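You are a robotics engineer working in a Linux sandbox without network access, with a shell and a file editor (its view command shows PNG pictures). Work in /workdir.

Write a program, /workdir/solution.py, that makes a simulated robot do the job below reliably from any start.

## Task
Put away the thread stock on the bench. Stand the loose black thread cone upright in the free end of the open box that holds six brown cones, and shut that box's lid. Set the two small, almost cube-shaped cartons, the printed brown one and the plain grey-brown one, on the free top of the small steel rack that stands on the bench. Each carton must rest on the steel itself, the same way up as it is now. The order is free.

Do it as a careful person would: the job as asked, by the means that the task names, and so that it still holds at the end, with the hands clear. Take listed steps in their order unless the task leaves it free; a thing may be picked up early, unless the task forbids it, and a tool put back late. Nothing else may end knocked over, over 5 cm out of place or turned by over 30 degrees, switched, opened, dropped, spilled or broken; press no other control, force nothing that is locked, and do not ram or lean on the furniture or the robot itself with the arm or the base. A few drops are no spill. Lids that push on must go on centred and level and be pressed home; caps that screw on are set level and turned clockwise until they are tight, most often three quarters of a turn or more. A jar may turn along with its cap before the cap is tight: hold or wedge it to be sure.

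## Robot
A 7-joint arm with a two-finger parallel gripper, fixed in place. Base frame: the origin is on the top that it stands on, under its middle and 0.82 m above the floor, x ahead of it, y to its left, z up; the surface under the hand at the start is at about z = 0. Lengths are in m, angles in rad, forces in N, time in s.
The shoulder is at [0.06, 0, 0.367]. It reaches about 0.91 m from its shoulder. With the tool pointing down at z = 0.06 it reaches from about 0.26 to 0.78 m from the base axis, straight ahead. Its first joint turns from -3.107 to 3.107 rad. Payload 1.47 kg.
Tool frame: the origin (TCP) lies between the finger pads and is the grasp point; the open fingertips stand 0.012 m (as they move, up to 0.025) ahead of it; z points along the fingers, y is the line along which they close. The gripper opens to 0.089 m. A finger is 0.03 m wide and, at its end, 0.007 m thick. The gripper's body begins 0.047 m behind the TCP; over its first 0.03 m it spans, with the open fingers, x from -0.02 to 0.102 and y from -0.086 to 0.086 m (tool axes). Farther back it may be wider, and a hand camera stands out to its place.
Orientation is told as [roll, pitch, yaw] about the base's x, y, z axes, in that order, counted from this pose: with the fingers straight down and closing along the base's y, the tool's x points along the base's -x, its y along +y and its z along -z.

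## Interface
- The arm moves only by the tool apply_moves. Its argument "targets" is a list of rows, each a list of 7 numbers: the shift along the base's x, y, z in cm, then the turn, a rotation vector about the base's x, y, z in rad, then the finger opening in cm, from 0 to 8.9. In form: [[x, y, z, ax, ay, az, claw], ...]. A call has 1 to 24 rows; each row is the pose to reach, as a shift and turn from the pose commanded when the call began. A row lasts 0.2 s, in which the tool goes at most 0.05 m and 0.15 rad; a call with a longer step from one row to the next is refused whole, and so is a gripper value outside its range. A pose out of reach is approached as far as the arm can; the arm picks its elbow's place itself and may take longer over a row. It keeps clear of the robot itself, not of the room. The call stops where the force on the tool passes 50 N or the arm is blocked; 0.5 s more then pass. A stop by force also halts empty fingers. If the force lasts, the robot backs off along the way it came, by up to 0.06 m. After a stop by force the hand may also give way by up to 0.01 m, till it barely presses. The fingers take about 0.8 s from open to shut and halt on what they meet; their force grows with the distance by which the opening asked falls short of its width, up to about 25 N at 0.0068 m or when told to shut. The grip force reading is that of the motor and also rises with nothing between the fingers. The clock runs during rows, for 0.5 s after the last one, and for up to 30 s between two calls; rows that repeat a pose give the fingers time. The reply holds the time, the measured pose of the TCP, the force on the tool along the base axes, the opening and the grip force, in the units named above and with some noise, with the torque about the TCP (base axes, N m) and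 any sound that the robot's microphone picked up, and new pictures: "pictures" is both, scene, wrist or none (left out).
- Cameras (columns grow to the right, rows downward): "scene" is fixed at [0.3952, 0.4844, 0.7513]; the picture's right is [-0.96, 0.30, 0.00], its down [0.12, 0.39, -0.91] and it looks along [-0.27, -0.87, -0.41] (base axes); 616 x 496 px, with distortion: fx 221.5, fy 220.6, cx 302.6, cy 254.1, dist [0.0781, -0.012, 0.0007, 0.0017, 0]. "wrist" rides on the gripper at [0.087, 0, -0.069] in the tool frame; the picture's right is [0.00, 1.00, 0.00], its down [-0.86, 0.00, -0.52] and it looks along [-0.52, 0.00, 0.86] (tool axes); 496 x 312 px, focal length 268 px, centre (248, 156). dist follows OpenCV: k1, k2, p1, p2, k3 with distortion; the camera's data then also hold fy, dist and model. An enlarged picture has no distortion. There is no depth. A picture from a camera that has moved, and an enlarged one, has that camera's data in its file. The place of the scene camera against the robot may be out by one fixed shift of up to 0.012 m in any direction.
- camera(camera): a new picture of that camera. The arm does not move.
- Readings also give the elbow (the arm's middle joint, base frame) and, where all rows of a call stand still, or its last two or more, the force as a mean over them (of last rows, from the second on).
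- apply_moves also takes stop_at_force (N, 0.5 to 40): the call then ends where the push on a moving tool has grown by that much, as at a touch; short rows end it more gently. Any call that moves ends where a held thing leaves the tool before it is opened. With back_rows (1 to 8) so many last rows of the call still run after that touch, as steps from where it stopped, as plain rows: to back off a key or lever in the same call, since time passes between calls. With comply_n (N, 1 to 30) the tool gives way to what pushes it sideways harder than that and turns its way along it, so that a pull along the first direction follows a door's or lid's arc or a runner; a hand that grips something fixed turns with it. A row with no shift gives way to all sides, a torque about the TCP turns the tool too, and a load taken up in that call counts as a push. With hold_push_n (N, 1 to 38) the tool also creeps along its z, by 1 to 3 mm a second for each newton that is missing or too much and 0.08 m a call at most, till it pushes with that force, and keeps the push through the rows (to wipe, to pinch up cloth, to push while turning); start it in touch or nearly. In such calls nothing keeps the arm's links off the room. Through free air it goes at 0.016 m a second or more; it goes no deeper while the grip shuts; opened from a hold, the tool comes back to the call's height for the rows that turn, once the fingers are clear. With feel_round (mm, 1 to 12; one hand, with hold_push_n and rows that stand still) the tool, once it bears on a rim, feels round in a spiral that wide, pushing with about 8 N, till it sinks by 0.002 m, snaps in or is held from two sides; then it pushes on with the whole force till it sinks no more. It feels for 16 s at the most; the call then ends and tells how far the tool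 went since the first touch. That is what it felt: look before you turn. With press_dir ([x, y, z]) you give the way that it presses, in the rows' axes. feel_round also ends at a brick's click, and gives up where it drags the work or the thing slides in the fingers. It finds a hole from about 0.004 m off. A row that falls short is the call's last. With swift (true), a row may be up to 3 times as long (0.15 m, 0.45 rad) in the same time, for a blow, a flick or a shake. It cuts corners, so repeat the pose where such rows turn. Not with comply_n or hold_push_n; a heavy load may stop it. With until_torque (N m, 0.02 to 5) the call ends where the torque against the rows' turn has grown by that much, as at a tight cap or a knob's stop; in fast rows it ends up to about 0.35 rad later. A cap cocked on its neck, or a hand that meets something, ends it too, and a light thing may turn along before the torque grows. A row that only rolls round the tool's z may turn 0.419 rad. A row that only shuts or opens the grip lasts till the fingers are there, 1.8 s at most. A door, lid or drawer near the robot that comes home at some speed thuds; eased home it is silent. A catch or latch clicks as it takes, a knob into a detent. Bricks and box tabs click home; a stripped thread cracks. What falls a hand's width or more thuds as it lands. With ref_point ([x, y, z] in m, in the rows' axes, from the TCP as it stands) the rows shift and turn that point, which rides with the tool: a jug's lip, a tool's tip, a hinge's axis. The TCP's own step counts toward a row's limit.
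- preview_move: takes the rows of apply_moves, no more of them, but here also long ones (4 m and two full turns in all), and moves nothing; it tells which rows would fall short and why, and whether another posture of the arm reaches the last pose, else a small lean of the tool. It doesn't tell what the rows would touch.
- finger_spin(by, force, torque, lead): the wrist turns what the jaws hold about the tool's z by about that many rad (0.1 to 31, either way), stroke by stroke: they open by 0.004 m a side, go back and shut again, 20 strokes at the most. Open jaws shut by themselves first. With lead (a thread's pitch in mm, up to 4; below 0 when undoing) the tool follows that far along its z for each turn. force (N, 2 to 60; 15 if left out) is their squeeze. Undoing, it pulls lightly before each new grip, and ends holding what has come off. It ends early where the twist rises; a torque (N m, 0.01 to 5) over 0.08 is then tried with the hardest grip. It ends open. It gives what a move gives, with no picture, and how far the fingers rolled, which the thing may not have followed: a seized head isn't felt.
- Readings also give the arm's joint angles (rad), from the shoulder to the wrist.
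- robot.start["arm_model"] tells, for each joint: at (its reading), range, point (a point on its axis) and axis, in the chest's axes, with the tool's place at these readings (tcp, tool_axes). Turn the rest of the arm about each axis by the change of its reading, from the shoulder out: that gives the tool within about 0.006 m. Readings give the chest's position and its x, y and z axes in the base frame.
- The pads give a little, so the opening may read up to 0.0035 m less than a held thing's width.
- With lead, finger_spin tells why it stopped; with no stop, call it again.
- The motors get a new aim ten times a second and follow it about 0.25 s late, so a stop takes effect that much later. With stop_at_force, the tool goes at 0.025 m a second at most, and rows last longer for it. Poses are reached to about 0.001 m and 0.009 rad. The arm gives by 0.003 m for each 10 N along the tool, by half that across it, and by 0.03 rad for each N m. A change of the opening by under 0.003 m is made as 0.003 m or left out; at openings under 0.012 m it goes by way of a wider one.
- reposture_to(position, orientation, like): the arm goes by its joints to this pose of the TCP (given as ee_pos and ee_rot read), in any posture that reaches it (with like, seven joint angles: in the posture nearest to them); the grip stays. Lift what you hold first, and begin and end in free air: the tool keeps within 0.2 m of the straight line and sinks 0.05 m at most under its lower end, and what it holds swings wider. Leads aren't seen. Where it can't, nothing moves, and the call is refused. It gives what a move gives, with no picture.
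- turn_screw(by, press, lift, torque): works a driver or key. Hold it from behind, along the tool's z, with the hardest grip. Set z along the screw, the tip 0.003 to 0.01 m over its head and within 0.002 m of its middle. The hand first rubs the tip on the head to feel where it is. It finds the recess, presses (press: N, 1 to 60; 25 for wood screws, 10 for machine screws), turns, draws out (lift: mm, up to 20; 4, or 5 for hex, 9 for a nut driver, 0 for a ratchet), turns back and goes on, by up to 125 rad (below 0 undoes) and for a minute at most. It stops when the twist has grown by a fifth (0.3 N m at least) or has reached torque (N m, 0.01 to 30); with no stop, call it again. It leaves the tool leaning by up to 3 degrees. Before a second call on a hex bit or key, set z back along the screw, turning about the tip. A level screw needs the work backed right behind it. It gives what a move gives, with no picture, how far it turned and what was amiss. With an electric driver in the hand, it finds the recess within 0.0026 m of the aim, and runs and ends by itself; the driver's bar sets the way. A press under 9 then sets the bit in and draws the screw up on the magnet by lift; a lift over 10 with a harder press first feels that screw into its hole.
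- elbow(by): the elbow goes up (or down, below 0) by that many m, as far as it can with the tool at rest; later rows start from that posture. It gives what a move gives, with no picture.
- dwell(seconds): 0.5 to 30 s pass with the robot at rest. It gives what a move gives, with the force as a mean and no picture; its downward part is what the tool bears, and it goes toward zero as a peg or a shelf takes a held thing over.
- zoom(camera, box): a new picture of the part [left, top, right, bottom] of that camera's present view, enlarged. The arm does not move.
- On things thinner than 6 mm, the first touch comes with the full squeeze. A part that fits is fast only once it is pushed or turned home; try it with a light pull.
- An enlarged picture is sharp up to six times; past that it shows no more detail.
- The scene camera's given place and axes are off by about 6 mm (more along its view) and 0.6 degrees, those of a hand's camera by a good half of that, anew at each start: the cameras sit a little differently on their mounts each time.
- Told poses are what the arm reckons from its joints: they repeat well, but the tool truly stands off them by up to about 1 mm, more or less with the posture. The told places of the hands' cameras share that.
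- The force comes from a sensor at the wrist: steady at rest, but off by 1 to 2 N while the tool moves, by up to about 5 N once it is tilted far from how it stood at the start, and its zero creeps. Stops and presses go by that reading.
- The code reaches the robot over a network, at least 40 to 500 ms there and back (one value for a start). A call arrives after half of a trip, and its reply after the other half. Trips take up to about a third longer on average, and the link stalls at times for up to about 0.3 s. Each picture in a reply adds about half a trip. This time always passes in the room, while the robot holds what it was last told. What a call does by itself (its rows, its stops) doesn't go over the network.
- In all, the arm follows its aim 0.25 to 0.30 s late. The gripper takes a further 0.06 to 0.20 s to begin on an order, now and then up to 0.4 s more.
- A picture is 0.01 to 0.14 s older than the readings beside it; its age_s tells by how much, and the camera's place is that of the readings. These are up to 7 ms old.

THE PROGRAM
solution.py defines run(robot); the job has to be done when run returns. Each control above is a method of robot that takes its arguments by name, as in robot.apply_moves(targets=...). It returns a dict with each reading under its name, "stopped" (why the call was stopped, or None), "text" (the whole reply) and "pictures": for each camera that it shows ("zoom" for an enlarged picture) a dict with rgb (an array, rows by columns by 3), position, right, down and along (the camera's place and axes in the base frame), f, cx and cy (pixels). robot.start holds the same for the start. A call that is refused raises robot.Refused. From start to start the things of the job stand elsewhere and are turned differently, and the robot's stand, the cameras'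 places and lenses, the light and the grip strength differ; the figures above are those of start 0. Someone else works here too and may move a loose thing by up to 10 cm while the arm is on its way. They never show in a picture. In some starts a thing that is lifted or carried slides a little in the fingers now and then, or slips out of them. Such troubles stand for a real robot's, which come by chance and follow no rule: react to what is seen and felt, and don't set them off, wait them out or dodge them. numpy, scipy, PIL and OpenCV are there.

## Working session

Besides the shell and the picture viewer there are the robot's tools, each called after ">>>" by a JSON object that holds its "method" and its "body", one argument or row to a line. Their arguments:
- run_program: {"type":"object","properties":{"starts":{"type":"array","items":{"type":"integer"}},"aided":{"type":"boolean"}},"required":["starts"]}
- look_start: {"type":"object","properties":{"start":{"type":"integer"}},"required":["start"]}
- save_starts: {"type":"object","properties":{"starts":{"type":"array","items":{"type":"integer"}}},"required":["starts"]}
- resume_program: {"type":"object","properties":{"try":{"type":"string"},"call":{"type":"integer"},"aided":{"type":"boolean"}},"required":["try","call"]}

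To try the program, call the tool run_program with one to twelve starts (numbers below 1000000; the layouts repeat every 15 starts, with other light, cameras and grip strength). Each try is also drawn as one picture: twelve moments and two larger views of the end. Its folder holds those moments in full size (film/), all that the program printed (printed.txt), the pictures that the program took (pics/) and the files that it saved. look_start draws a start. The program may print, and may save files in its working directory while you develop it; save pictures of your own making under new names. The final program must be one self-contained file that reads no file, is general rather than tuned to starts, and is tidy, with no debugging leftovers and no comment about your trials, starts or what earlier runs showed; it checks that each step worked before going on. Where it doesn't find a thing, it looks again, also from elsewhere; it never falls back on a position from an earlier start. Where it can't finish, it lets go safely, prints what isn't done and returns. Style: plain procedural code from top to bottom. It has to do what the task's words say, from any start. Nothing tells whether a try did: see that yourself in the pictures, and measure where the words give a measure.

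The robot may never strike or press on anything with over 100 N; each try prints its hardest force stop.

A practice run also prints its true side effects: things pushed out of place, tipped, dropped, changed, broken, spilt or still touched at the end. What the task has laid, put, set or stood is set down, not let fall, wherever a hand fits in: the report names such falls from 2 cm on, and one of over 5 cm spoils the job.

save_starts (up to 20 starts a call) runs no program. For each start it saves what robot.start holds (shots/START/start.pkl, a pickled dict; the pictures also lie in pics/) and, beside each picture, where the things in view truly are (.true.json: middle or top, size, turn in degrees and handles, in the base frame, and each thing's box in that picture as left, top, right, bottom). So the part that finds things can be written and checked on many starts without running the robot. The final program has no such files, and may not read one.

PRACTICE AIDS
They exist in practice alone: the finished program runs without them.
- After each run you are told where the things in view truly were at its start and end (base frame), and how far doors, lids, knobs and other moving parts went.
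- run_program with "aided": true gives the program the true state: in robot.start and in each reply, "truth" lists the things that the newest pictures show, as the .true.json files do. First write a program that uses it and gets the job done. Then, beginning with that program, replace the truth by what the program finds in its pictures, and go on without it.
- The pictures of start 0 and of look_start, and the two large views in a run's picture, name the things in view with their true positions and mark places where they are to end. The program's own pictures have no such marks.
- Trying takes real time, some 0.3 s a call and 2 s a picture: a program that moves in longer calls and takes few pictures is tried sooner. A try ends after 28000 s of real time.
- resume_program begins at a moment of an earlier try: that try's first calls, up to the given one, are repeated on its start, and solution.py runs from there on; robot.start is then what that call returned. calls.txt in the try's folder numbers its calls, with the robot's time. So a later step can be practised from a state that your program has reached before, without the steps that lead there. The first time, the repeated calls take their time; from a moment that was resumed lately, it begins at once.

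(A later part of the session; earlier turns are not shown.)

```bash
cd /workdir; cat dev/p2.py dev/p3.py
```

```text
# ---------------------------------------------------------------- finding things

def peaks(score, spacing, floor, count):
    """(column, row, value) of the strongest local maxima."""
    rows, columns = np.nonzero((score >= ndimage.maximum_filter(score, spacing)) & (score > floor))
    found = []
    for k in np.argsort(-score[rows, columns]):
        if len(found) < count and all(np.hypot(columns[k] - c, rows[k] - r) > spacing / 2 for c, r, _ in found):
            found.append((columns[k], rows[k], float(score[rows[k], columns[k]])))
    return found


def fit_rectangle(views, near, angles, outlines, reach, cell):
    """The place and angle at which these concentric outlines best meet edges at near's height."""
    grid = make_grid(near, reach * 1.42 + np.hypot(*outlines[0]) / 2 + 0.01, cell)
    colour, seen = overlay(views, grid, near[2])
    colour = blur(colour, max(0.001 / cell, 0.6))
    valid = cv2.erode(np.float32(seen > 0.05), np.ones((3, 3)), iterations=int(np.ceil(0.003 / cell)))
    slopes = [cv2.Sobel(colour, -1, 1 - k, k) / (8 * cell) * 0.005 * valid[..., None] for k in (0, 1)]
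    best = {"score": -1.0}
    for angle in angles:
        local = make_grid(near, np.array(outlines[0]) / 2 + reach + 0.004, cell, angle)
        to_grid = np.column_stack([turn(UP * angle)[:2, :2], grid_cells(grid, local["map"][:, 2])])
        middle, window = (np.array(local["shape"]) - 1) / 2, (2 * int(reach / cell) + 1,) * 2
        halves = []
        for axis in (0, 1):
            normal = level(angle + axis * np.pi / 2)
            slope = cv2.warpAffine(np.dstack([slopes[0] * float(normal[0]) + slopes[1] * float(normal[1]), valid]),
                                   to_grid, local["shape"], flags=cv2.INTER_LINEAR | cv2.WARP_INVERSE_MAP)
            for size in outlines:
                run_length = 2 * int(size[1 - axis] * 0.22 / cell) + 1
                mean = cv2.blur(slope, (1, run_length) if axis == 0 else (run_length, 1))
                step = np.linalg.norm(mean[..., :3], axis=2) / np.maximum(mean[..., 3], 0.5)
                strength = step / (step + 0.2)
                for side in (-0.5, 0.5):
                    for half in (-0.24, 0.24):
                        shift = np.array([side, half] if axis == 0 else [half, side]) * size / cell
                        halves.append(cv2.getRectSubPix(strength, window, tuple(middle + shift)))
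        _, score, _, spot = cv2.minMaxLoc(np.mean(halves, 0))
        if score > best["score"]:
            column, row = middle + spot - (np.array(window) - 1) / 2
            best = {"score": score, "top": grid_point(local, column, row, near[2]), "angle": angle}
    return best


def find_rectangle(views, near, outlines, reach, angle=None, spread=np.pi / 2):
    """A rough fit within reach and spread, then a fine one."""
    angles = (angle or 0.0) + np.arange(-spread, spread + 1e-6, np.radians(3))
    rough = fit_rectangle(views, near, angles, outlines, reach, 0.0015)
    return fit_rectangle(views, rough["top"], rough["angle"] + np.radians(np.arange(-3, 3.1, 0.5)), outlines, 0.003, 0.0005)


def mean_colour(views, top, angle, size):
    colour, seen = overlay(views, make_grid(top, np.array(size) / 2, 0.002, angle), top[2])
    return np.median(colour[seen > 0.05], 0) if (seen > 0.05).any() else np.zeros(3)


def share_at(heights, z, tolerance):
    """For each cell of the height map, 1 if it is trusted to lie at height z."""
    return np.float32((abs(heights["height"] - z) < tolerance) & (heights["trust"] > 0.3))


def mean_inside(grid, image, top, angle, size):
    inside = np.zeros(image.shape, np.uint8)
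    cv2.fillConvexPoly(inside, grid_cells(grid, corners(top, angle, size)).round().astype(np.int32), 1)
    return float(image[inside > 0].mean()) if inside.any() else 0.0


def find_tubes(views, grid, z, dark_thread):
    """The open tops of cone tubes at height z: a light ring round a dark hole, and how clear each is."""
    colour, seen = overlay(views, grid, z)
    light = blur(colour[..., 0], max(0.001 / grid["cell"], 0.5))

    def circle(radius):
        shifts = [level(angle)[:2] * radius / grid["cell"] for angle in np.arange(12) * np.pi / 6]
        return np.array([cv2.warpAffine(light, np.column_stack([np.eye(2), shift]), grid["shape"]) for shift in shifts])

    ring = circle(TUBE_RADIUS)
    score = ring.min(0) - blur(colour[..., 0], 0.002 / grid["cell"])
    if dark_thread:
        score = np.minimum(score, 2 * (ring.mean(0) - np.sort(circle(0.0135), 0)[:8].mean(0)))
    spacing = 2 * int(0.012 / grid["cell"]) + 1
    score *= cv2.erode(np.float32(seen > 0.05), np.ones((spacing, spacing)))
    return [(grid_point(grid, column, row, z), value) for column, row, value in peaks(score, spacing, 0.2, 20)]


def line_strength(views, start, end):
    """How clearly the views show an edge along this line (0 to 1)."""
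    strengths = []
    for view in views:
        pixels = project(view, np.linspace(start, end, 40)[4:-4])
        run = pixels[-1] - pixels[0]
        normal = np.array([-run[1], run[0]]) / (np.linalg.norm(run) + 1e-9)
        sides = np.float32([pixels - 1.5 * normal, pixels + 1.5 * normal])
        valid = cv2.remap(view["weight"], sides, None, cv2.INTER_LINEAR).min(0) > 0.05
        if valid.sum() >= 12 and np.linalg.norm(run) > 12:
            colours = cv2.remap(view["colour"], sides, None, cv2.INTER_LINEAR)
            step = np.linalg.norm((colours[1] - colours[0])[valid].mean(0))
            strengths.append(step / (step + 0.2))
    return np.mean(strengths) if strengths else 0.0


def surface_height(views, top, angle, size, span):
    """The height within span of top's at which the views agree best about this patch, and how well."""
    grid = make_grid(top, np.array(size) / 2, 0.002, angle)
    levels = top[2] + np.arange(-span, span + 1e-6, 0.001)
    scores = [agreement(views, grid, z, (5, 5)).mean() for z in levels]
    return levels[np.argmax(scores)], max(scores)


def sharpness(views, point):
    """How well the views agree that something small lies at this point."""
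    return agreement(views, make_grid(point, 0.008, 0.002), point[2], (5, 5)).mean()


def box_outlines():
    return BOX_SIZE, tuple(np.array(BOX_SIZE) - 2 * BOX_WALL)


def hinge_of(box):
    return box["top"] - box["front"] * BOX_SIZE[1] / 2


def on_lid(box, angle, distance):
    """The point on the lid's middle line, this far from the hinge, when it stands open by this angle."""
    return hinge_of(box) + (box["front"] * np.cos(angle) + UP * np.sin(angle)) * distance


def lid_strength(views, box, angle):
    """How clearly the views show the outline of a lid that stands open by this angle."""
    along = np.cross(UP, box["front"]) * BOX_SIZE[0] / 2
    hinge, edge = hinge_of(box), on_lid(box, angle, LID_LENGTH)
    return np.mean([line_strength(views, a, b) for a, b in
                    ((hinge - along, edge - along), (hinge + along, edge + along), (edge - along, edge + along))])


def find_box(views):
    """The open box: a tight group of cone tubes, the rim round them, and the lid on one long side."""
    found = [(top, value) for top, value in find_tubes(views, covered_grid(views, 0.0015), BROWN_CONE_TOP, True)
             if sharpness(views, top) > 0.55]
    groups = [[tube for tube in found if apart(tube[0], (a + b) / 2) < 0.063] for a, _ in found for b, _ in found]
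    group = max(groups, key=lambda members: sum(value for _, value in members), default=[])
    if len(group) < 5:
        return None
    tubes = np.array([point for point, _ in group])
    long_way = heading_of(np.linalg.svd(tubes - tubes.mean(0))[2][0])
    box = find_rectangle(views, at_height(tubes.mean(0), BOX_RIM), box_outlines(), 0.065, long_way, 0.5)
    along = level(box["angle"])
    box["free_way"] = along * np.sign((box["top"] - tubes.mean(0)) @ along)
    first_cone = ((tubes - box["top"]) @ box["free_way"]).max()
    box["free_span"] = (first_cone + CONE_RADIUS, BOX_SIZE[0] / 2 - BOX_WALL)
    lids = [{"front": side * np.cross(UP, along), "lid": angle}
            for side in (-1, 1) for angle in np.radians(np.arange(70, 135, 1.5))]
    return box | max(lids, key=lambda lid: lid_strength(views, box | lid, lid["lid"]))


def in_free_end(box, point):
    return within(box, BOX_SIZE, point) and (point - box["top"]) @ box["free_way"] > box["free_span"][0] + 0.01


def bench_colour(views, heights):
    colour, _ = overlay(views, heights["grid"], 0.0)
    return np.median(colour[share_at(heights, 0.0, 0.003) > 0], 0)


def bare_spots(heights):
    """Places where the bench top is plainly seen to be free, each with the share of free top farther round it."""
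    near, wide = (cv2.blur(share_at(heights, 0.0, 0.007), (size, size))[::12, ::12] for size in (25, 65))
    return [(grid_point(heights["grid"], 12 * column, 12 * row, 0.0), wide[row, column])
            for row, column in np.argwhere(near > 0.6)]


def find_cone(views, scene):
    """The loose black cone: a tube at its height, not among the brown ones, over a body darker than the bench."""
    box, found = scene["box"], []
    for top, value in find_tubes(views, covered_grid(views, 0.0015), CONE_HEIGHT, True):
        if box and within(box, np.array(BOX_SIZE) + 0.03, top):
            if not in_free_end(box, top):
                continue
            top = top + UP * BOX_FLOOR
        darkness = scene["bench"][0] - mean_colour(views, at_height(top, 0.02), 0.0, (0.02, 0.02))[0]
        score = value * sharpness(views, top)
        if darkness > 0.3 and score > 0.2:
            found.append({"top": top, "score": score})
    return max(found, key=lambda cone: cone["score"], default=None)


def find_lying_cone(views, scene, near, reach, least):
    """The black cone on its side within reach of a place: a grey tapered body between the light ends of its tube."""
    grid = make_grid(near, reach + 0.05, 0.001)
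    colour, seen = overlay(views, grid, LYING_HEIGHT)
    black = np.float32(np.clip(((scene["bench"] - colour) @ [0.25, 2.5, 0.0] - 0.25) / 0.4, 0, 1) * (seen > 0.05))
    light = np.float32(np.clip(colour[..., 0] - scene["bench"][0], -0.6, 0.3) * (seen > 0.05))
    possible = raise_blocks(grid, np.zeros_like(light), known_blocks(scene, CONE)) == 0
    possible &= np.hypot(*(np.indices(light.shape) - len(light) // 2)) < reach / grid["cell"]
    offsets = np.dstack(np.meshgrid(*[np.arange(-50, 51) * grid["cell"]] * 2))
    best = {"score": least}
    for angle in np.radians(np.arange(0, 360, 4)):
        along, across = offsets @ level(angle)[:2], abs(offsets @ level(angle + np.pi / 2)[:2])
        beyond = np.maximum(abs(along - 0.002) - 0.029, across - 0.0185 + 0.1 * along)
        ends = 3 * ((abs(along - 0.036) < 0.004) & (across < 0.006)) + ((abs(along + 0.032) < 0.003) & (across < 0.018))
        body, border, ends = (np.float32(part / part.sum()) for part in (beyond < 0, abs(beyond - 0.004) < 0.004, ends))
        fit = cv2.filter2D(black, -1, body - border) + 0.3 * cv2.filter2D(light, -1, ends - body)
        _, score, _, (column, row) = cv2.minMaxLoc(fit * possible)
        if score > best["score"]:
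            best = {"score": score, "top": grid_point(grid, column, row, 2 * LYING_HEIGHT), "angle": angle}
    return best if "top" in best else None


def find_other_cones(views, scene):
    """The tops of the taller cones near the black one that are not yet known; they are too slim for the height map."""
    known = [scene[CONE]["top"]] + scene["other cones"]
    return [top for top, value in find_tubes(views, make_grid(known[0], 0.22, 0.0015), OTHER_CONE_TOP, False)
            if value > 0.4 and min(apart(top, other) for other in known) > 0.03
            and not (scene["box"] and within(scene["box"], BOX_SIZE, top))]


def find_carton(views, heights, scene, name):
    """An upright carton on the bench or on a known thing: a lone level top of its size, height and colour."""
    grid, kind, found = heights["grid"], CARTONS[name], []
    bench = np.zeros_like(heights["height"])
    supports = raise_blocks(grid, bench, known_blocks(scene, name))
    for base in (bench, np.where(supports > 0, supports, np.inf)):
        share = share_at(heights, base + kind["height"] - TOP_SAG / 2, 0.009)
        lone = cv2.blur(share, (19, 19)) - 0.7 * cv2.blur(share, (51, 51))
        for column, row, _ in peaks(lone * np.isfinite(base), 19, 0.3, 8):
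            near = grid_point(grid, column, row, base[row, column] + kind["height"] - TOP_SAG)
            if abs(near[2] - supports[row, column]) < 0.025:
                continue
            carton = find_rectangle(views, near, kind["outlines"], 0.03)
            filled = mean_inside(grid, share, carton["top"], carton["angle"], kind["size"])
            around = mean_inside(grid, share, carton["top"], carton["angle"], np.array(kind["size"]) + 0.08)
            light, redness, _ = mean_colour(views, carton["top"], carton["angle"], (0.08, 0.045)) - scene["bench"]
            if filled > 0.6 and filled - around > 0.3 and kind["redness"][0] < redness < kind["redness"][1] and light > -0.6:
                found.append(carton | {"score": carton["score"] + filled - around})
    return max(found, key=lambda carton: carton["score"], default=None)


def find_rack(views, heights):
    """The rack's free top: the largest level patch well above the bench, and its edges."""
    grid = heights["grid"]
    _, z, (column, row) = max((patch.max(), z, cv2.minMaxLoc(patch)[3]) for z in np.arange(0.16, 0.34, 0.005)
                              for patch in [blur(share_at(heights, z, 0.004), 14)])
    near = grid_point(grid, column, row, z)
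    near[2], _ = surface_height(views, near, 0.0, (0.1, 0.1), 0.008)
    rack = find_rectangle(views, near, (RACK_FREE_SIZE,), 0.055)
    if mean_inside(grid, share_at(heights, near[2], 0.008), rack["top"], rack["angle"], RACK_FREE_SIZE) < 0.45:
        return None
    depth, width = RACK_FREE_SIZE
    rack["front"] = level(rack["angle"]) * np.sign((SHOULDER - rack["top"]) @ level(rack["angle"]))
    raised = np.float32(np.sign(heights["height"] - near[2] + 0.01) * (heights["trust"] > 0.3))
    open_way = min((side * np.cross(UP, rack["front"]) for side in (-1, 1)), key=lambda way: mean_inside(
        grid, raised, rack["top"] + way * (width / 2 + 0.06), rack["angle"], (depth * 0.7, 0.07)))
    for out, along in ((open_way * width / 2, rack["front"] * depth / 2), (rack["front"] * depth / 2, open_way * width / 2)):
        rack["top"] = max((rack["top"] + out / np.linalg.norm(out) * shift for shift in np.arange(-0.02, 0.02, 0.001)),
                          key=lambda top: line_strength(views, top + out - along, top + out + along))
    return rack | {"open_way": open_way}


# ---------------------------------------------------------------- clearance

def known_blocks(scene, without):
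    """(middle of the top, angle, size) of everything whose shape is known."""
    blocks = [(PLATE_TOP, 0.0, PLATE_SIZE)]
    blocks += [(at_height(SHOULDER, 0.45), angle, (0.13, 0.06)) for angle in np.arange(4) * np.pi / 4]
    cones = scene["other cones"] + ([scene[CONE]["top"]] if scene[CONE] and without != CONE else [])
    blocks += [(top, angle, (0.044, 0.02)) for top in cones for angle in np.arange(4) * np.pi / 4]
    blocks += [(scene[name]["top"] + UP * TOP_SAG, scene[name]["angle"], kind["size"])
               for name, kind in CARTONS.items() if scene[name] and name != without]
    rack, box = scene["rack"], scene["box"]
    if rack:
        blocks.append((rack["top"], rack["angle"], np.array(RACK_FREE_SIZE) + 0.016))
        corner = rack["top"] + rack["front"] * (RACK_FREE_SIZE[0] - RACK_LEG) / 2 + rack["open_way"] * (RACK_FREE_SIZE[1] - RACK_LEG) / 2
        blocks.append((corner - UP * RACK_SHEET, rack["angle"], (RACK_LEG + 0.012,) * 2))
        for beyond, width in ((0.07, 0.14), (0.25, 0.22)):
            stock = rack["top"] - rack["open_way"] * (RACK_FREE_SIZE[1] / 2 + beyond) + UP * 0.1
            blocks.append((stock, rack["angle"], (RACK_FREE_SIZE[0], width)))
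        wall = rack["top"] - rack["front"] * (RACK_FREE_SIZE[0] / 2 + 0.1)
        blocks.append((at_height(wall, 1.5), rack["angle"], (0.2, 2.0)))
    if box and box["lid"] < 0.1:
        blocks.append((box["top"], box["angle"], BOX_SIZE))
    elif box:
        (length, width), (taken, _) = BOX_SIZE, box["free_span"]
        for side in (-1, 1):
            blocks.append((box["top"] + side * box["front"] * (width - BOX_WALL) / 2, box["angle"], (length, BOX_WALL)))
        blocks.append((box["top"] + box["free_way"] * (length - BOX_WALL) / 2, box["angle"], (BOX_WALL, width)))
        blocks.append((box["top"] + box["free_way"] * (taken - length / 2) / 2, box["angle"], (taken + length / 2, width)))
        for share in np.linspace(0.1, 1.0, 10):
            blocks.append((on_lid(box, box["lid"], share * LID_LENGTH), box["angle"], (length, 0.006)))
    return blocks


def paint(grid, field, top, angle, size, combine):
    """Within a rectangle, replace the field by combine(field)."""
    inside = np.zeros(field.shape, np.uint8)
    outline = grid_cells(grid, corners(top, angle, size))
    cv2.fillConvexPoly(inside, (outline * 16).round().astype(np.int32), 1, shift=4)
    field[inside > 0] = combine(field[inside > 0])


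def raise_blocks(grid, field, blocks):
    """A copy of a field of heights with these blocks standing in it."""
    field = field.copy()
    for top, angle, size in blocks:
        paint(grid, field, top, angle, size, lambda old: np.maximum(old, top[2]))
    return field


def clutter_heights(scene, heights):
    """The height map without its specks and without the things whose shape is known."""
    grid = heights["grid"]
    field = cv2.medianBlur(np.where(heights["trust"] > 0.33, heights["height"], 0).astype(np.float32), 5)
    for top, angle, size in known_blocks(scene, None):
        paint(grid, field, top, angle, np.array(size) + 0.05, lambda old: np.where(old < top[2] + 0.015, 0, old))
    paint(grid, field, PLATE_TOP, 0.0, np.array(PLATE_SIZE) + 0.02, lambda old: 0)
    if scene["box"]:
        paint(grid, field, scene["box"]["top"], scene["box"]["angle"], np.array(BOX_SIZE) + 0.02, lambda old: 0)
    field = cv2.morphologyEx(field, cv2.MORPH_OPEN, np.ones((5, 5)))
    field = cv2.erode(cv2.morphologyEx(field, cv2.MORPH_CLOSE, np.ones((9, 9))), np.ones((3, 3)))
    to_coarse = np.column_stack([np.eye(2) * ROOM["cell"] / grid["cell"], grid_cells(grid, ROOM["map"][:, 2])])
    return cv2.warpAffine(field, to_coarse, ROOM["shape"], flags=cv2.INTER_NEAREST | cv2.WARP_INVERSE_MAP)


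def obstacles(scene, without=None):
    """For each margin, widest first: the heights of all that is in the way, and the gap under the rack's top."""
    rack, blocks = scene["rack"], known_blocks(scene, without)
    ceiling = rack["top"][2] - RACK_SHEET if rack else 0.0
    lower = [block for block in blocks
             if not (rack and block[0][2] > ceiling + 0.01 and within(rack, np.add(RACK_FREE_SIZE, (0, 0.28)), block[0]))]
    tops, floors = (raise_blocks(ROOM, scene["clutter"], some) for some in (blocks, lower))
    discs = [cv2.getStructuringElement(cv2.MORPH_ELLIPSE, (2 * round(m / ROOM["cell"]) + 1,) * 2) for m in MARGINS]
    return [(margin, cv2.dilate(tops, disc) + margin, cv2.dilate(floors, disc) + margin, ceiling - margin)
            for disc, margin in zip(discs, MARGINS)]


def clearance(fields, points, pose):
    """The widest margin that these points of the tool frame keep in a pose; below 0 if they collide."""
    points = pose[0] + points @ pose[1].T
    columns, rows = grid_cells(ROOM, points).round().astype(int).clip(0, ROOM["shape"][0] - 1).T
    z = points[:, 2]
    for margin, tops, floors, ceiling in fields:
        if ((z > tops[rows, columns]) | ((z > floors[rows, columns]) & (z < ceiling))).all():
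            return margin
    return -0.01
```

>>> {"method": "run_program", "body": {
  "starts": [55,58,60,61,62,42,43],
  "aided": true
}}

```text
start 55: the program ran to its end; ended at 477 s after 239 calls; force stops 0; side effects: none; picture: runs/025_start55/film.png
truly, at the start (base frame, m): thread cone middle [0.55, -0.12, 0.042], turned 90.0 degrees; lid middle [0.48, -0.337, 0.154], turned to 105.0 degrees (shut 0.0, open 130.0); Sitarvik thread box middle [0.155, -0.23, 0.05], turned -25.0 degrees; bench rack shelf top [0.112, -0.49, 0.27], turned 90.0 degrees; grey thread box middle [0.014, -0.217, 0.043], turned -4.0 degrees
truly, at the end (base frame, m): lid middle [0.48, -0.265, 0.096], turned to -0.0 degrees (shut 0.0, open 130.0); Sitarvik thread box middle [0.123, -0.53, 0.32], turned -90.0 degrees; bench rack shelf top [0.112, -0.49, 0.27], turned 90.0 degrees; grey thread box middle [0.124, -0.408, 0.313], turned 0.0 degrees; lid middle [-0.046, -0.49, 0.366], turned to -0.0 degrees (shut 0.0, open 130.0); Sitarvik box of orange thread middle [-0.041, -0.49, 0.318], turned -180.0 degrees; Sitarvik box of blue thread middle [-0.26, -0.49, 0.318], turned -180.0 degrees
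truly, parts that move: lid turns from 0 (shut) to 130 (open) degrees: 105 at the start, -0 to 105 on the way, -0 at the end; lid turns from 0 (shut) to 130 (open) degrees: 105 at the start, -0 to 105 on the way, -0 at the end; lid turns from 0 (shut) to 130 (open) degrees: -0 at the start, -0 to -0 on the way, -0 at the end; lid turns from 0 (shut) to 130 (open) degrees: -0 at the start, -0 to -0 on the way, -0 at the end; lid turns from 0 (shut) to 130 (open) degrees: -0 at the start, -0 to -0 on the way, -0 at the end; sample drawer slides from 0 (shut) to 320 (open) mm: 0 at the start, 0 to 0 on the way, 0 at the end; lid turns from 0 (shut) to 130 (open) degrees: -0 at the start, -0 to -0 on the way, -0 at the end; stationery drawer slides from 0 (shut) to 320 (open) mm: 0 at the start, 0 to 0 on the way, 0 at the end
The job is done.

start 58: the program ran to its end; ended at 478 s after 211 calls; force stops 0; side effects: none; picture: runs/025_start58/film.png
truly, at the start (base frame, m): thread cone middle [0.6, -0.12, 0.042], turned 90.0 degrees; rack box 4 top [0.53, -0.27, 0.003], turned 90.0 degrees; lid middle [0.53, -0.337, 0.154], turned to 105.0 degrees (shut 0.0, open 130.0); Sitarvik thread box middle [0.198, -0.224, 0.05], turned 6.0 degrees; bench rack shelf top [0.162, -0.49, 0.27], turned 90.0 degrees; grey thread box middle [0.09, -0.22, 0.043], turned 90.0 degrees
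truly, at the end (base frame, m): lid middle [0.53, -0.265, 0.096], turned to -0.0 degrees (shut 0.0, open 130.0); Sitarvik thread box middle [0.173, -0.529, 0.32], turned 90.0 degrees; bench rack shelf top [0.162, -0.49, 0.27], turned 90.0 degrees; grey thread box middle [0.172, -0.406, 0.313], turned 0.0 degrees; lid middle [0.004, -0.49, 0.366], turned to -0.0 degrees (shut 0.0, open 130.0); Sitarvik box of orange thread middle [0.009, -0.49, 0.318], turned -180.0 degrees; lid middle [-0.215, -0.49, 0.366], turned to -0.0 degrees (shut 0.0, open 130.0); Sitarvik box of blue thread middle [-0.21, -0.49, 0.318], turned -180.0 degrees
truly, parts that move: lid turns from 0 (shut) to 130 (open) degrees: 105 at the start, -0 to 105 on the way, -0 at the end; lid turns from 0 (shut) to 130 (open) degrees: 105 at the start, -0 to 105 on the way, -0 at the end; lid turns from 0 (shut) to 130 (open) degrees: -0 at the start, -0 to -0 on the way, -0 at the end; lid turns from 0 (shut) to 130 (open) degrees: -0 at the start, -0 to -0 on the way, -0 at the end; lid turns from 0 (shut) to 130 (open) degrees: -0 at the start, -0 to -0 on the way, -0 at the end; sample drawer slides from 0 (shut) to 320 (open) mm: 0 at the start, 0 to 0 on the way, 0 at the end; lid turns from 0 (shut) to 130 (open) degrees: -0 at the start, -0 to -0 on the way, -0 at the end; stationery drawer slides from 0 (shut) to 320 (open) mm: 0 at the start, 0 to 0 on the way, 0 at the end
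The job is done.

start 60: the program ran to its end; ended at 619 s after 286 calls; force stops 0; side effects: none; picture: runs/025_start60/film.png
truly, at the start (base frame, m): thread cone middle [0.55, -0.12, 0.042], turned 90.0 degrees; rack box 4 top [0.48, -0.27, 0.003], turned 90.0 degrees; lid middle [0.48, -0.337, 0.154], turned to 105.0 degrees (shut 0.0, open 130.0); Sitarvik thread box middle [0.163, -0.221, 0.05], turned 41.0 degrees; bench rack shelf top [0.112, -0.49, 0.27], turned 90.0 degrees; grey thread box middle [0.04, -0.22, 0.043], turned 90.0 degrees; lid middle [-0.046, -0.49, 0.366], turned to -0.0 degrees (shut 0.0, open 130.0); Sitarvik box of orange thread middle [-0.041, -0.49, 0.318], turned -180.0 degrees; Sitarvik box of blue thread middle [-0.26, -0.49, 0.318], turned -180.0 degrees
truly, at the end (base frame, m): lid middle [0.48, -0.265, 0.096], turned to -0.0 degrees (shut 0.0, open 130.0); Sitarvik thread box middle [0.122, -0.531, 0.32], turned 90.0 degrees; bench rack shelf top [0.112, -0.49, 0.27], turned 90.0 degrees; grey thread box middle [0.119, -0.409, 0.313], turned -180.0 degrees; lid middle [-0.046, -0.49, 0.366], turned to -0.0 degrees (shut 0.0, open 130.0); Sitarvik box of orange thread middle [-0.041, -0.49, 0.318], turned -180.0 degrees; Sitarvik box of blue thread middle [-0.26, -0.49, 0.318], turned -180.0 degrees
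truly, parts that move: lid turns from 0 (shut) to 130 (open) degrees: 105 at the start, -0 to 105 on the way, -0 at the end; lid turns from 0 (shut) to 130 (open) degrees: -0 at the start, -0 to -0 on the way, -0 at the end; lid turns from 0 (shut) to 130 (open) degrees: -0 at the start, -0 to -0 on the way, -0 at the end; lid turns from 0 (shut) to 130 (open) degrees: 105 at the start, -0 to 105 on the way, -0 at the end; lid turns from 0 (shut) to 130 (open) degrees: -0 at the start, -0 to -0 on the way, -0 at the end; lid turns from 0 (shut) to 130 (open) degrees: -0 at the start, -0 to -0 on the way, -0 at the end; lid turns from 0 (shut) to 130 (open) degrees: -0 at the start, -0 to -0 on the way, -0 at the end; sample drawer slides from 0 (shut) to 320 (open) mm: 0 at the start, 0 to 0 on the way, 0 at the end
printed brown carton: stopped in row 8: the arm was blocked (arm near the robot's body); the commanded pose is now the measured one
printed brown carton: stopped in row 1: the arm was blocked (arm near the robot's body); the commanded pose is now the measured one
printed brown carton: the printed brown carton is not between the fingers
plain grey carton: the plain grey carton is not between the fingers
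plain grey carton: the plain grey carton is not between the fingers
The job is done.

start 61: the program ran to its end; ended at 538 s after 213 calls; force stops 0; side effects: none; picture: runs/025_start61/film.png
truly, at the start (base frame, m): thread cone middle [0.6, -0.12, 0.042], turned 90.0 degrees; rack box 4 top [0.53, -0.27, 0.003], turned 90.0 degrees; lid middle [0.53, -0.337, 0.154], turned to 105.0 degrees (shut 0.0, open 130.0); Sitarvik thread box middle [0.196, -0.233, 0.05], turned 5.0 degrees; bench rack shelf top [0.162, -0.49, 0.27], turned 90.0 degrees; grey thread box middle [0.072, -0.22, 0.043], turned 90.0 degrees
truly, at the end (base frame, m): lid middle [0.53, -0.265, 0.096], turned to -0.0 degrees (shut 0.0, open 130.0); Sitarvik thread box middle [0.173, -0.531, 0.32], turned -90.0 degrees; bench rack shelf top [0.162, -0.49, 0.27], turned 90.0 degrees; grey thread box middle [0.172, -0.407, 0.313], turned 0.0 degrees; lid middle [0.004, -0.49, 0.366], turned to -0.0 degrees (shut 0.0, open 130.0); thread cone middle [-0.014, -0.39, 0.318], turned -143.0 degrees; Sitarvik box of orange thread middle [0.009, -0.49, 0.318], turned -180.0 degrees; Sitarvik box of blue thread middle [-0.21, -0.49, 0.318], turned -180.0 degrees
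truly, parts that move: lid turns from 0 (shut) to 130 (open) degrees: 105 at the start, 105 to 105 on the way, 105 at the end; lid turns from 0 (shut) to 130 (open) degrees: 105 at the start, -0 to 105 on the way, -0 at the end; lid turns from 0 (shut) to 130 (open) degrees: -0 at the start, -0 to -0 on the way, -0 at the end; lid turns from 0 (shut) to 130 (open) degrees: -0 at the start, -0 to -0 on the way, -0 at the end; lid turns from 0 (shut) to 130 (open) degrees: -0 at the start, -0 to -0 on the way, -0 at the end; lid turns from 0 (shut) to 130 (open) degrees: -0 at the start, -0 to -0 on the way, -0 at the end; lid turns from 0 (shut) to 130 (open) degrees: 105 at the start, -0 to 105 on the way, -0 at the end
The job is done.

start 62: the program ran to its end; ended at 458 s after 223 calls; force stops 0; side effects: none; picture: runs/025_start62/film.png
truly, at the start (base frame, m): thread cone middle [0.55, -0.12, 0.042], turned 90.0 degrees; lid middle [0.48, -0.337, 0.154], turned to 105.0 degrees (shut 0.0, open 130.0); Sitarvik thread box middle [0.183, -0.22, 0.05], turned 102.0 degrees; bench rack shelf top [0.112, -0.49, 0.27], turned 90.0 degrees; grey thread box middle [0.04, -0.22, 0.043], turned 90.0 degrees
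truly, at the end (base frame, m): lid middle [0.48, -0.265, 0.096], turned to -0.0 degrees (shut 0.0, open 130.0); Sitarvik thread box middle [0.124, -0.53, 0.32], turned 90.0 degrees; bench rack shelf top [0.112, -0.49, 0.27], turned 90.0 degrees; grey thread box middle [0.121, -0.408, 0.313], turned 180.0 degrees; lid middle [-0.046, -0.49, 0.366], turned to -0.0 degrees (shut 0.0, open 130.0); Sitarvik box of orange thread middle [-0.041, -0.49, 0.318], turned -180.0 degrees; lid middle [-0.265, -0.49, 0.366], turned to -0.0 degrees (shut 0.0, open 130.0); Sitarvik box of blue thread middle [-0.26, -0.49, 0.318], turned -180.0 degrees
truly, parts that move: lid turns from 0 (shut) to 130 (open) degrees: 105 at the start, -0 to 105 on the way, -0 at the end; lid turns from 0 (shut) to 130 (open) degrees: 105 at the start, -0 to 105 on the way, -0 at the end; lid turns from 0 (shut) to 130 (open) degrees: -0 at the start, -0 to -0 on the way, -0 at the end; lid turns from 0 (shut) to 130 (open) degrees: -0 at the start, -0 to -0 on the way, -0 at the end; lid turns from 0 (shut) to 130 (open) degrees: -0 at the start, -0 to -0 on the way, -0 at the end; lid turns from 0 (shut) to 130 (open) degrees: -0 at the start, -0 to -0 on the way, -0 at the end; sample drawer slides from 0 (shut) to 320 (open) mm: 0 at the start, 0 to 0 on the way, 0 at the end; lid turns from 0 (shut) to 130 (open) degrees: -0 at the start, -0 to -0 on the way, -0 at the end
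The job is done.

start 42: the program ran to its end; ended at 507 s after 208 calls; force stops 0; side effects: none; picture: runs/025_start42/film.png
truly, at the start (base frame, m): thread cone middle [0.5, -0.12, 0.042], turned 90.0 degrees; lid middle [0.43, -0.337, 0.154], turned to 105.0 degrees (shut 0.0, open 130.0); Sitarvik thread box middle [0.16, -0.22, 0.05], turned 90.0 degrees; bench rack shelf top [0.062, -0.49, 0.27], turned 90.0 degrees; grey thread box middle [0.004, -0.205, 0.043], turned 133.0 degrees
truly, at the end (base frame, m): lid middle [0.43, -0.265, 0.096], turned to -0.0 degrees (shut 0.0, open 130.0); Sitarvik thread box middle [0.075, -0.53, 0.32], turned 90.0 degrees; bench rack shelf top [0.062, -0.49, 0.27], turned 90.0 degrees; grey thread box middle [0.073, -0.407, 0.313], turned 180.0 degrees; lid middle [-0.096, -0.49, 0.366], turned to -0.0 degrees (shut 0.0, open 130.0); Sitarvik box of orange thread middle [-0.091, -0.49, 0.318], turned -180.0 degrees; lid middle [-0.315, -0.49, 0.366], turned to -0.0 degrees (shut 0.0, open 130.0); Sitarvik box of blue thread middle [-0.31, -0.49, 0.318], turned -180.0 degrees
truly, parts that move: lid turns from 0 (shut) to 130 (open) degrees: 105 at the start, -0 to 105 on the way, -0 at the end; lid turns from 0 (shut) to 130 (open) degrees: 105 at the start, -0 to 105 on the way, -0 at the end; lid turns from 0 (shut) to 130 (open) degrees: -0 at the start, -0 to -0 on the way, -0 at the end; lid turns from 0 (shut) to 130 (open) degrees: -0 at the start, -0 to -0 on the way, -0 at the end; sample drawer slides from 0 (shut) to 320 (open) mm: 0 at the start, 0 to 0 on the way, 0 at the end; lid turns from 0 (shut) to 130 (open) degrees: -0 at the start, -0 to -0 on the way,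 -0 at the end; lid turns from 0 (shut) to 130 (open) degrees: -0 at the start, -0 to -0 on the way, -0 at the end; stationery drawer slides from 0 (shut) to 320 (open) mm: 0 at the start, 0 to 0 on the way, 0 at the end
The job is done.

start 43: the program ran to its end; ended at 678 s after 260 calls; force stops 0; side effects: none; picture: runs/025_start43/film.png
truly, at the start (base frame, m): thread cone middle [0.6, -0.12, 0.042], turned 90.0 degrees; rack box 4 top [0.53, -0.27, 0.003], turned 90.0 degrees; lid middle [0.53, -0.337, 0.154], turned to 105.0 degrees (shut 0.0, open 130.0); Sitarvik thread box middle [0.198, -0.224, 0.05], turned 6.0 degrees; bench rack shelf top [0.162, -0.49, 0.27], turned 90.0 degrees; grey thread box middle [0.09, -0.22, 0.043], turned 90.0 degrees; thread cone middle [0.53, -0.295, 0.048], turned -122.0 degrees; thread cone middle [0.53, -0.247, 0.048], turned -85.0 degrees
truly, at the end (base frame, m): lid middle [0.53, -0.265, 0.096], turned to -0.0 degrees (shut 0.0, open 130.0); Sitarvik thread box middle [0.175, -0.53, 0.32], turned -90.0 degrees; bench rack shelf top [0.162, -0.49, 0.27], turned 90.0 degrees; grey thread box middle [0.171, -0.408, 0.313], turned -180.0 degrees; lid middle [0.004, -0.49, 0.366], turned to -0.0 degrees (shut 0.0, open 130.0); thread cone middle [-0.014, -0.39, 0.318], turned -143.0 degrees; Sitarvik box of orange thread middle [0.009, -0.49, 0.318], turned -180.0 degrees; lid middle [-0.215, -0.49, 0.366], turned to -0.0 degrees (shut 0.0, open 130.0); Sitarvik box of blue thread middle [-0.21, -0.49, 0.318], turned -180.0 degrees
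truly, parts that move: lid turns from 0 (shut) to 130 (open) degrees: 105 at the start, -0 to 105 on the way, -0 at the end; lid turns from 0 (shut) to 130 (open) degrees: 105 at the start, -0 to 105 on the way, -0 at the end; lid turns from 0 (shut) to 130 (open) degrees: -0 at the start, -0 to -0 on the way, -0 at the end; lid turns from 0 (shut) to 130 (open) degrees: -0 at the start, -0 to -0 on the way, -0 at the end; sample drawer slides from 0 (shut) to 320 (open) mm: 0 at the start, 0 to 0 on the way, 0 at the end; lid turns from 0 (shut) to 130 (open) degrees: -0 at the start, -0 to -0 on the way, -0 at the end; lid turns from 0 (shut) to 130 (open) degrees: -0 at the start, -0 to -0 on the way, -0 at the end; stationery drawer slides from 0 (shut) to 320 (open) mm: 0 at the start, 0 to 0 on the way, 0 at the end
printed brown carton: the arm fell short
printed brown carton: stopped in row 3: the arm was blocked (arm near the robot's body); the commanded pose is now the measured one
The job is done.
```

```bash
cd /workdir; grep -c BUMPED runs/025*/log.txt; for s in 60 43; do echo == $s; grep -n -B7 -A3 -E "blocked|fell short" runs/025_start$s/log.txt | cut -c1-290 | head -70; done
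```

```text
runs/025_start42/log.txt:0
runs/025_start43/log.txt:0
runs/025_start55/log.txt:0
runs/025_start58/log.txt:0
runs/025_start60/log.txt:0
runs/025_start61/log.txt:0
runs/025_start62/log.txt:0
== 60
196-  [140] t=285.2 pos=[0.1625, -0.2215, 0.1494] rot=[-0.004, 0.0, 2.276] F=[0.2, -0.5, 0.2] w=0.0879 g=0.1 J=[-1.321, -0.41, 0.243, 3.03, 0.202, 0.522, -0.408]  
197-> confirm_outline (1.1s) ({'score': 0.6745538115501404, 'top': array([ 0.1617, -0.2197,  0.096 ]), 'angle': np.float64(-0.8544984694978726)}, array([-0.0013,  0.0015,  0.    ]))
198-  [141] t=290.5 pos=[0.1623, -0.22, 0.0752] rot=[0.003, 0.0, 2.286] F=[0.7, -0.4, 0.1] w=0.0884 g=0.0 J=[-1.426, 0.04, 0.241, 3.026, -0.166, 0.077, -0.166]  
199-  [142] t=292.6 pos=[0.161, -0.2197, 0.0747] rot=[0.002, -0.002, 2.286] F=[-2.9, 3.0, 11.8] w=0.0739 g=12.9 J=[-1.431, 0.042, 0.241, 3.028, -0.159, 0.073, -0.176]  
200-  [143] t=295.3 pos=[0.163, -0.2196, 0.1958] rot=[0.003, -0.002, 2.286] F=[0.4, -0.5, -2.3] w=0.0737 g=13.3 J=[-1.379, -0.634, 0.305, 2.988, 0.251, 0.782, -0.456]  
201-      TRUTH Sitarvik thread box ([0.164, -0.221, 0.171], 41.0, 0, None)
202-> route (0.6s) (np.float64(0.416), [0.014, 0.02, 0.02])
203:  [144] t=298.3 pos=[0.1633, -0.2203, 0.3156] rot=[0.005, 0.003, 2.286] F=[1.0, -0.7, -2.0] w=0.0737 g=12.6 J=[-1.445, -0.866, 0.264, 2.74, 0.208, 1.253, -0.482]  stopped in row 8: the arm was blocked (arm near the robot's body); the commanded pose is now the measured one
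204-      TRUTH Sitarvik thread box ([0.164, -0.221, 0.291], 41.0, 0, None)
205:printed brown carton: stopped in row 8: the arm was blocked (arm near the robot's body); the commanded pose is now the measured one
206:  [145] t=299.2 pos=[0.1628, -0.22, 0.3145] rot=[0.003, 0.0, 2.286] F=[0.7, -0.8, -2.4] w=0.0737 g=13.2 J=[-1.445, -0.864, 0.264, 2.74, 0.206, 1.253, -0.482]  stopped in row 2: the arm was blocked (arm near the robot's body); the commanded pose is now the measured one
207-> route (0.4s) (np.float64(0.314), [0.03, 0.014, 0.014])
208:  [146] t=300.5 pos=[0.1628, -0.2199, 0.3146] rot=[0.003, 0.0, 2.286] F=[0.5, -0.7, -2.0] w=0.0737 g=12.9 J=[-1.445, -0.866, 0.264, 2.74, 0.206, 1.255, -0.482]  stopped in row 1: the arm was blocked (arm near the robot's body); the commanded pose is now the measured one
209:printed brown carton: stopped in row 1: the arm was blocked (arm near the robot's body); the commanded pose is now the measured one
210-  [147] t=305.6 pos=[0.1627, -0.22, 0.4134] rot=[0.003, 0.002, 2.286] F=[0.7, -0.4, 0.2] w=0.0705 g=0.1 J=[-1.489, -0.857, 0.227, 2.456, 0.168, 1.529, -0.49] thud stopped in row 22: the held thing left the tool; the commanded pose is now the measured one
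211-      TRUTH Sitarvik thread box ([0.162, -0.219, 0.05], 41.0, 0, None)
212-printed brown carton: the printed brown carton is not between the fingers
== 43
215-      TRUTH Sitarvik thread box ([0.199, -0.224, 0.292], 7.0, 0, None)
216-  [148] t=374.5 pos=[0.1981, -0.2232, 0.3227] rot=[0.007, 0.007, 1.686] F=[-0.2, 0.0, -2.7] w=0.0741 g=10.8 J=[-1.009, -0.754, 0.0, 2.683, -0.01, 1.211, 0.45]  
217-      TRUTH Sitarvik thread box ([0.198, -0.224, 0.297], 7.0, 0, None)
218-  [149] t=376.5 pos=[0.1982, -0.222, 0.327] rot=[0.007, 0.007, 1.686] F=[0.1, -0.2, -2.7] w=0.0741 g=10.9 J=[-1.007, -0.761, 0.002, 2.674, -0.009, 1.225, 0.452]  
219-      TRUTH Sitarvik thread box ([0.198, -0.223, 0.302], 7.0, 0, None)
220-  [150] t=378.4 pos=[0.1988, -0.2226, 0.3334] rot=[0.007, 0.007, 1.686] F=[0.0, -0.1, -2.8] w=0.0741 g=11.0 J=[-1.007, -0.759, 0.0, 2.655, -0.009, 1.244, 0.452]  
221-      TRUTH Sitarvik thread box ([0.199, -0.224, 0.308], 7.0, 0, None)
222:printed brown carton: the arm fell short
223:  [151] t=379.8 pos=[0.199, -0.2222, 0.3338] rot=[0.007, 0.005, 1.686] F=[-0.3, 0.1, -2.4] w=0.0741 g=11.7 J=[-0.993, -0.759, -0.009, 2.653, -0.017, 1.246, 0.461]  stopped in row 3: the arm was blocked (arm near the robot's body); the commanded pose is now the measured one
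224-> route (0.4s) (np.float64(0.334), [0.03, 0.02, 0.006])
225-  [152] t=382.5 pos=[0.1983, -0.2227, 0.2352] rot=[0.007, 0.007, 1.686] F=[0.0, -0.1, -2.3] w=0.0741 g=10.9 J=[-0.988, -0.632, -0.021, 2.875, -0.028, 0.895, 0.468]  
226-      TRUTH Sitarvik thread box ([0.198, -0.224, 0.21], 7.0, 0, None)
--
276-      TRUTH Sitarvik thread box ([0.199, -0.224, 0.272], 6.0, 1, None)
277-  [186] t=479.2 pos=[0.1994, -0.2231, 0.318] rot=[0.002, 0.002, 1.686] F=[0.0, 0.0, -2.6] w=0.0741 g=11.8 J=[-0.965, -0.745, -0.038, 2.69, -0.031, 1.197, 0.473]  
278-      TRUTH Sitarvik thread box ([0.199, -0.224, 0.293], 6.0, 0, None)
279-  [187] t=480.8 pos=[0.2001, -0.2235, 0.3261] rot=[0.002, 0.002, 1.684] F=[0.1, -0.4, -2.3] w=0.0741 g=11.4 J=[-0.963, -0.749, -0.038, 2.669, -0.03, 1.22, 0.475]  
280-      TRUTH Sitarvik thread box ([0.2, -0.224, 0.301], 6.0, 1, None)
281-  [188] t=482.8 pos=[0.1995, -0.2231, 0.3292] rot=[0.002, 0.0, 1.686] F=[0.1, -0.4, -2.5] w=0.0741 g=10.9 J=[-0.963, -0.752, -0.038, 2.662, -0.03, 1.232, 0.475]  
282-      TRUTH Sitarvik thread box ([0.199, -0.224, 0.304], 6.0, 0, None)
283:  [189] t=484.6 pos=[0.1995, -0.2229, 0.3314] rot=[0.005, 0.009, 1.686] F=[0.1, -0.3, -2.6] w=0.0741 g=11.3 J=[-0.963, -0.759, -0.033, 2.662, -0.033, 1.234, 0.48]  stopped in row 3: the arm was blocked (arm near the robot's body); the commanded pose is now the measured one
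284-      TRUTH Sitarvik thread box ([0.199, -0.224, 0.306], 6.0, 1, None)
285:printed brown carton: stopped in row 3: the arm was blocked (arm near the robot's body); the commanded pose is now the measured one
286:  [190] t=485.9 pos=[0.1994, -0.2227, 0.3319] rot=[0.005, 0.009, 1.686] F=[0.2, 0.1, -2.6] w=0.0741 g=10.9 J=[-0.963, -0.761, -0.033, 2.66, -0.033, 1.237, 0.48]  stopped in row 3: the arm was blocked (arm near the robot's body); the commanded pose is now the measured one
287-> route (0.4s) (np.float64(0.332), [0.03, 0.02, 0.004])
288-  [191] t=488.4 pos=[0.1989, -0.2236, 0.2343] rot=[0.0, 0.003, 1.684] F=[-0.1, -0.2, -2.4] w=0.0741 g=11.2 J=[-0.962, -0.625, -0.058, 2.873, -0.045, 0.89, 0.478]  
289-      TRUTH Sitarvik thread box ([0.199, -0.225, 0.209], 6.0, 1, None)
```

```bash
cd /workdir; cat dev/d19.py; sed -n 205,216p runs/025_start43/log.txt | cut -c1-250; ls runs/025_start60 runs/025_start60/film; grep -n "" runs/025_start60/calls.txt | sed -n 143,148p | cut -c1-400
```

```text
import glob,re,ast,json,sys
import numpy as np
def elbow(J):
    a=J[1]; 
    # shoulder frame: upper arm 0.293 along the axis, 0.0525 offset turned by J3
    ax=np.array([np.sin(a)*np.cos(J[0]),np.sin(a)*np.sin(J[0]),np.cos(a)])
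    fw=np.array([np.cos(a)*np.cos(J[0]),np.cos(a)*np.sin(J[0]),-np.sin(a)]); lf=np.cross(ax,fw)
    return np.array([0.06,0,0.367])+0.293*ax+0.0525*(np.cos(J[2])*fw+np.sin(J[2])*lf)
def seg(p,a,b):
    t=np.clip((p-a)@(b-a)/((b-a)@(b-a)),0,1); return np.linalg.norm(p-a-t*(b-a))
if __name__=='__main__':
  for d in sorted(glob.glob('runs/01[189]*')+glob.glob('runs/02[2-9]*')):
    try: cam=np.array(json.load(open(d+'/pics/000_scene.json'))['position']); L=open(d+'/log.txt').read().split('\n')
    except Exception: continue
    best=(9,);bp=(9,);bl=0
    for l in L:
        m=re.match(r'  \[(\d+)\] t=.*J=(\[.*?\])',l)
        if m:
            J=ast.literal_eval(m[2]); e=elbow(J)
            best=min(best,(round(seg(e,np.array([-0.09,0.17,cam[2]]),cam),3),int(m[1]),e.round(2).tolist()))
            bp=min(bp,(round(np.hypot(e[0]+0.09,e[1]-0.17),3),int(m[1])))
            bl+='blocked' in l
    print(d[5:],cam.round(2),'boom',best,'pole',bp,'BLOCKED' if bl else '')
  [142] t=354.4 pos=[0.1986, -0.2238, 0.1498] rot=[-0.005, -0.002, 1.681] F=[-0.1, 0.1, -0.1] w=0.0876 g=0.1 J=[-1.187, -0.33, 0.208, 2.971, 0.15, 0.499, 0.339]  
> confirm_outline (0.9s) ({'score': 0.7403629422187805, 'top': array([ 0.1986, -0.2223,  0.096 ]), 'angle': np.float64(-1.456637061435917)}, array([-0.0001,  0.001 ,  0.    ]))
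  [143] t=359.8 pos=[0.1988, -0.2229, 0.0755] rot=[0.003, 0.002, 1.684] F=[-0.1, 0.0, -0.1] w=0.0876 g=0.0 J=[-1.241, 0.08, 0.18, 2.96, -0.178, 0.105, 0.572]  
  [144] t=361.6 pos=[0.1989, -0.2225, 0.0756] rot=[0.003, 0.0, 1.686] F=[-1.1, 1.1, 2.8] w=0.0741 g=11.1 J=[-1.243, 0.079, 0.183, 2.96, -0.171, 0.106, 0.567]  
  [145] t=364.6 pos=[0.1984, -0.2225, 0.1956] rot=[0.007, 0.007, 1.686] F=[-0.1, 0.0, -2.4] w=0.0741 g=11.5 J=[-1.206, -0.529, 0.234, 2.934, 0.162, 0.73, 0.33]  
      TRUTH Sitarvik thread box ([0.198, -0.224, 0.17], 7.0, 0, None)
> route (0.5s) (np.float64(0.416), [0.006, 0.02, 0.02])
  [146] t=371.1 pos=[0.1985, -0.2226, 0.2985] rot=[0.007, 0.007, 1.686] F=[0.0, 0.3, -2.4] w=0.0741 g=11.3 J=[-1.037, -0.738, 0.026, 2.744, 0.009, 1.133, 0.435]  
      TRUTH Sitarvik thread box ([0.198, -0.224, 0.273], 7.0, 0, None)
  [147] t=373.0 pos=[0.1988, -0.2225, 0.3175] rot=[0.007, 0.007, 1.686] F=[0.0, 0.0, -2.3] w=0.0741 g=11.4 J=[-1.007, -0.752, 0.002, 2.697, -0.009, 1.194, 0.452]  
      TRUTH Sitarvik thread box ([0.199, -0.224, 0.292], 7.0, 0, None)
  [148] t=374.5 pos=[0.1981, -0.2232, 0.3227] rot=[0.007, 0.007, 1.686] F=[-0.2, 0.0, -2.7] w=0.0741 g=10.8 J=[-1.009, -0.754, 0.0, 2.683, -0.01, 1.211, 0.45]  
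runs/025_start60:
calls.txt
film
film.png
log.txt
pics
printed.txt
solution.py

runs/025_start60/film:
00_0s.png
01_22s.png
02_45s.png
03_74s.png
04_109s.png
05_139s.png
06_198s.png
07_247s.png
08_311s.png
09_416s.png
10_518s.png
11_619s.png
143:143 295.3 s apply_moves
144:144 298.3 s apply_moves
145:145 299.2 s apply_moves
146:146 300.5 s apply_moves
147:147 305.6 s apply_moves
148:148 310.7 s apply_moves
```

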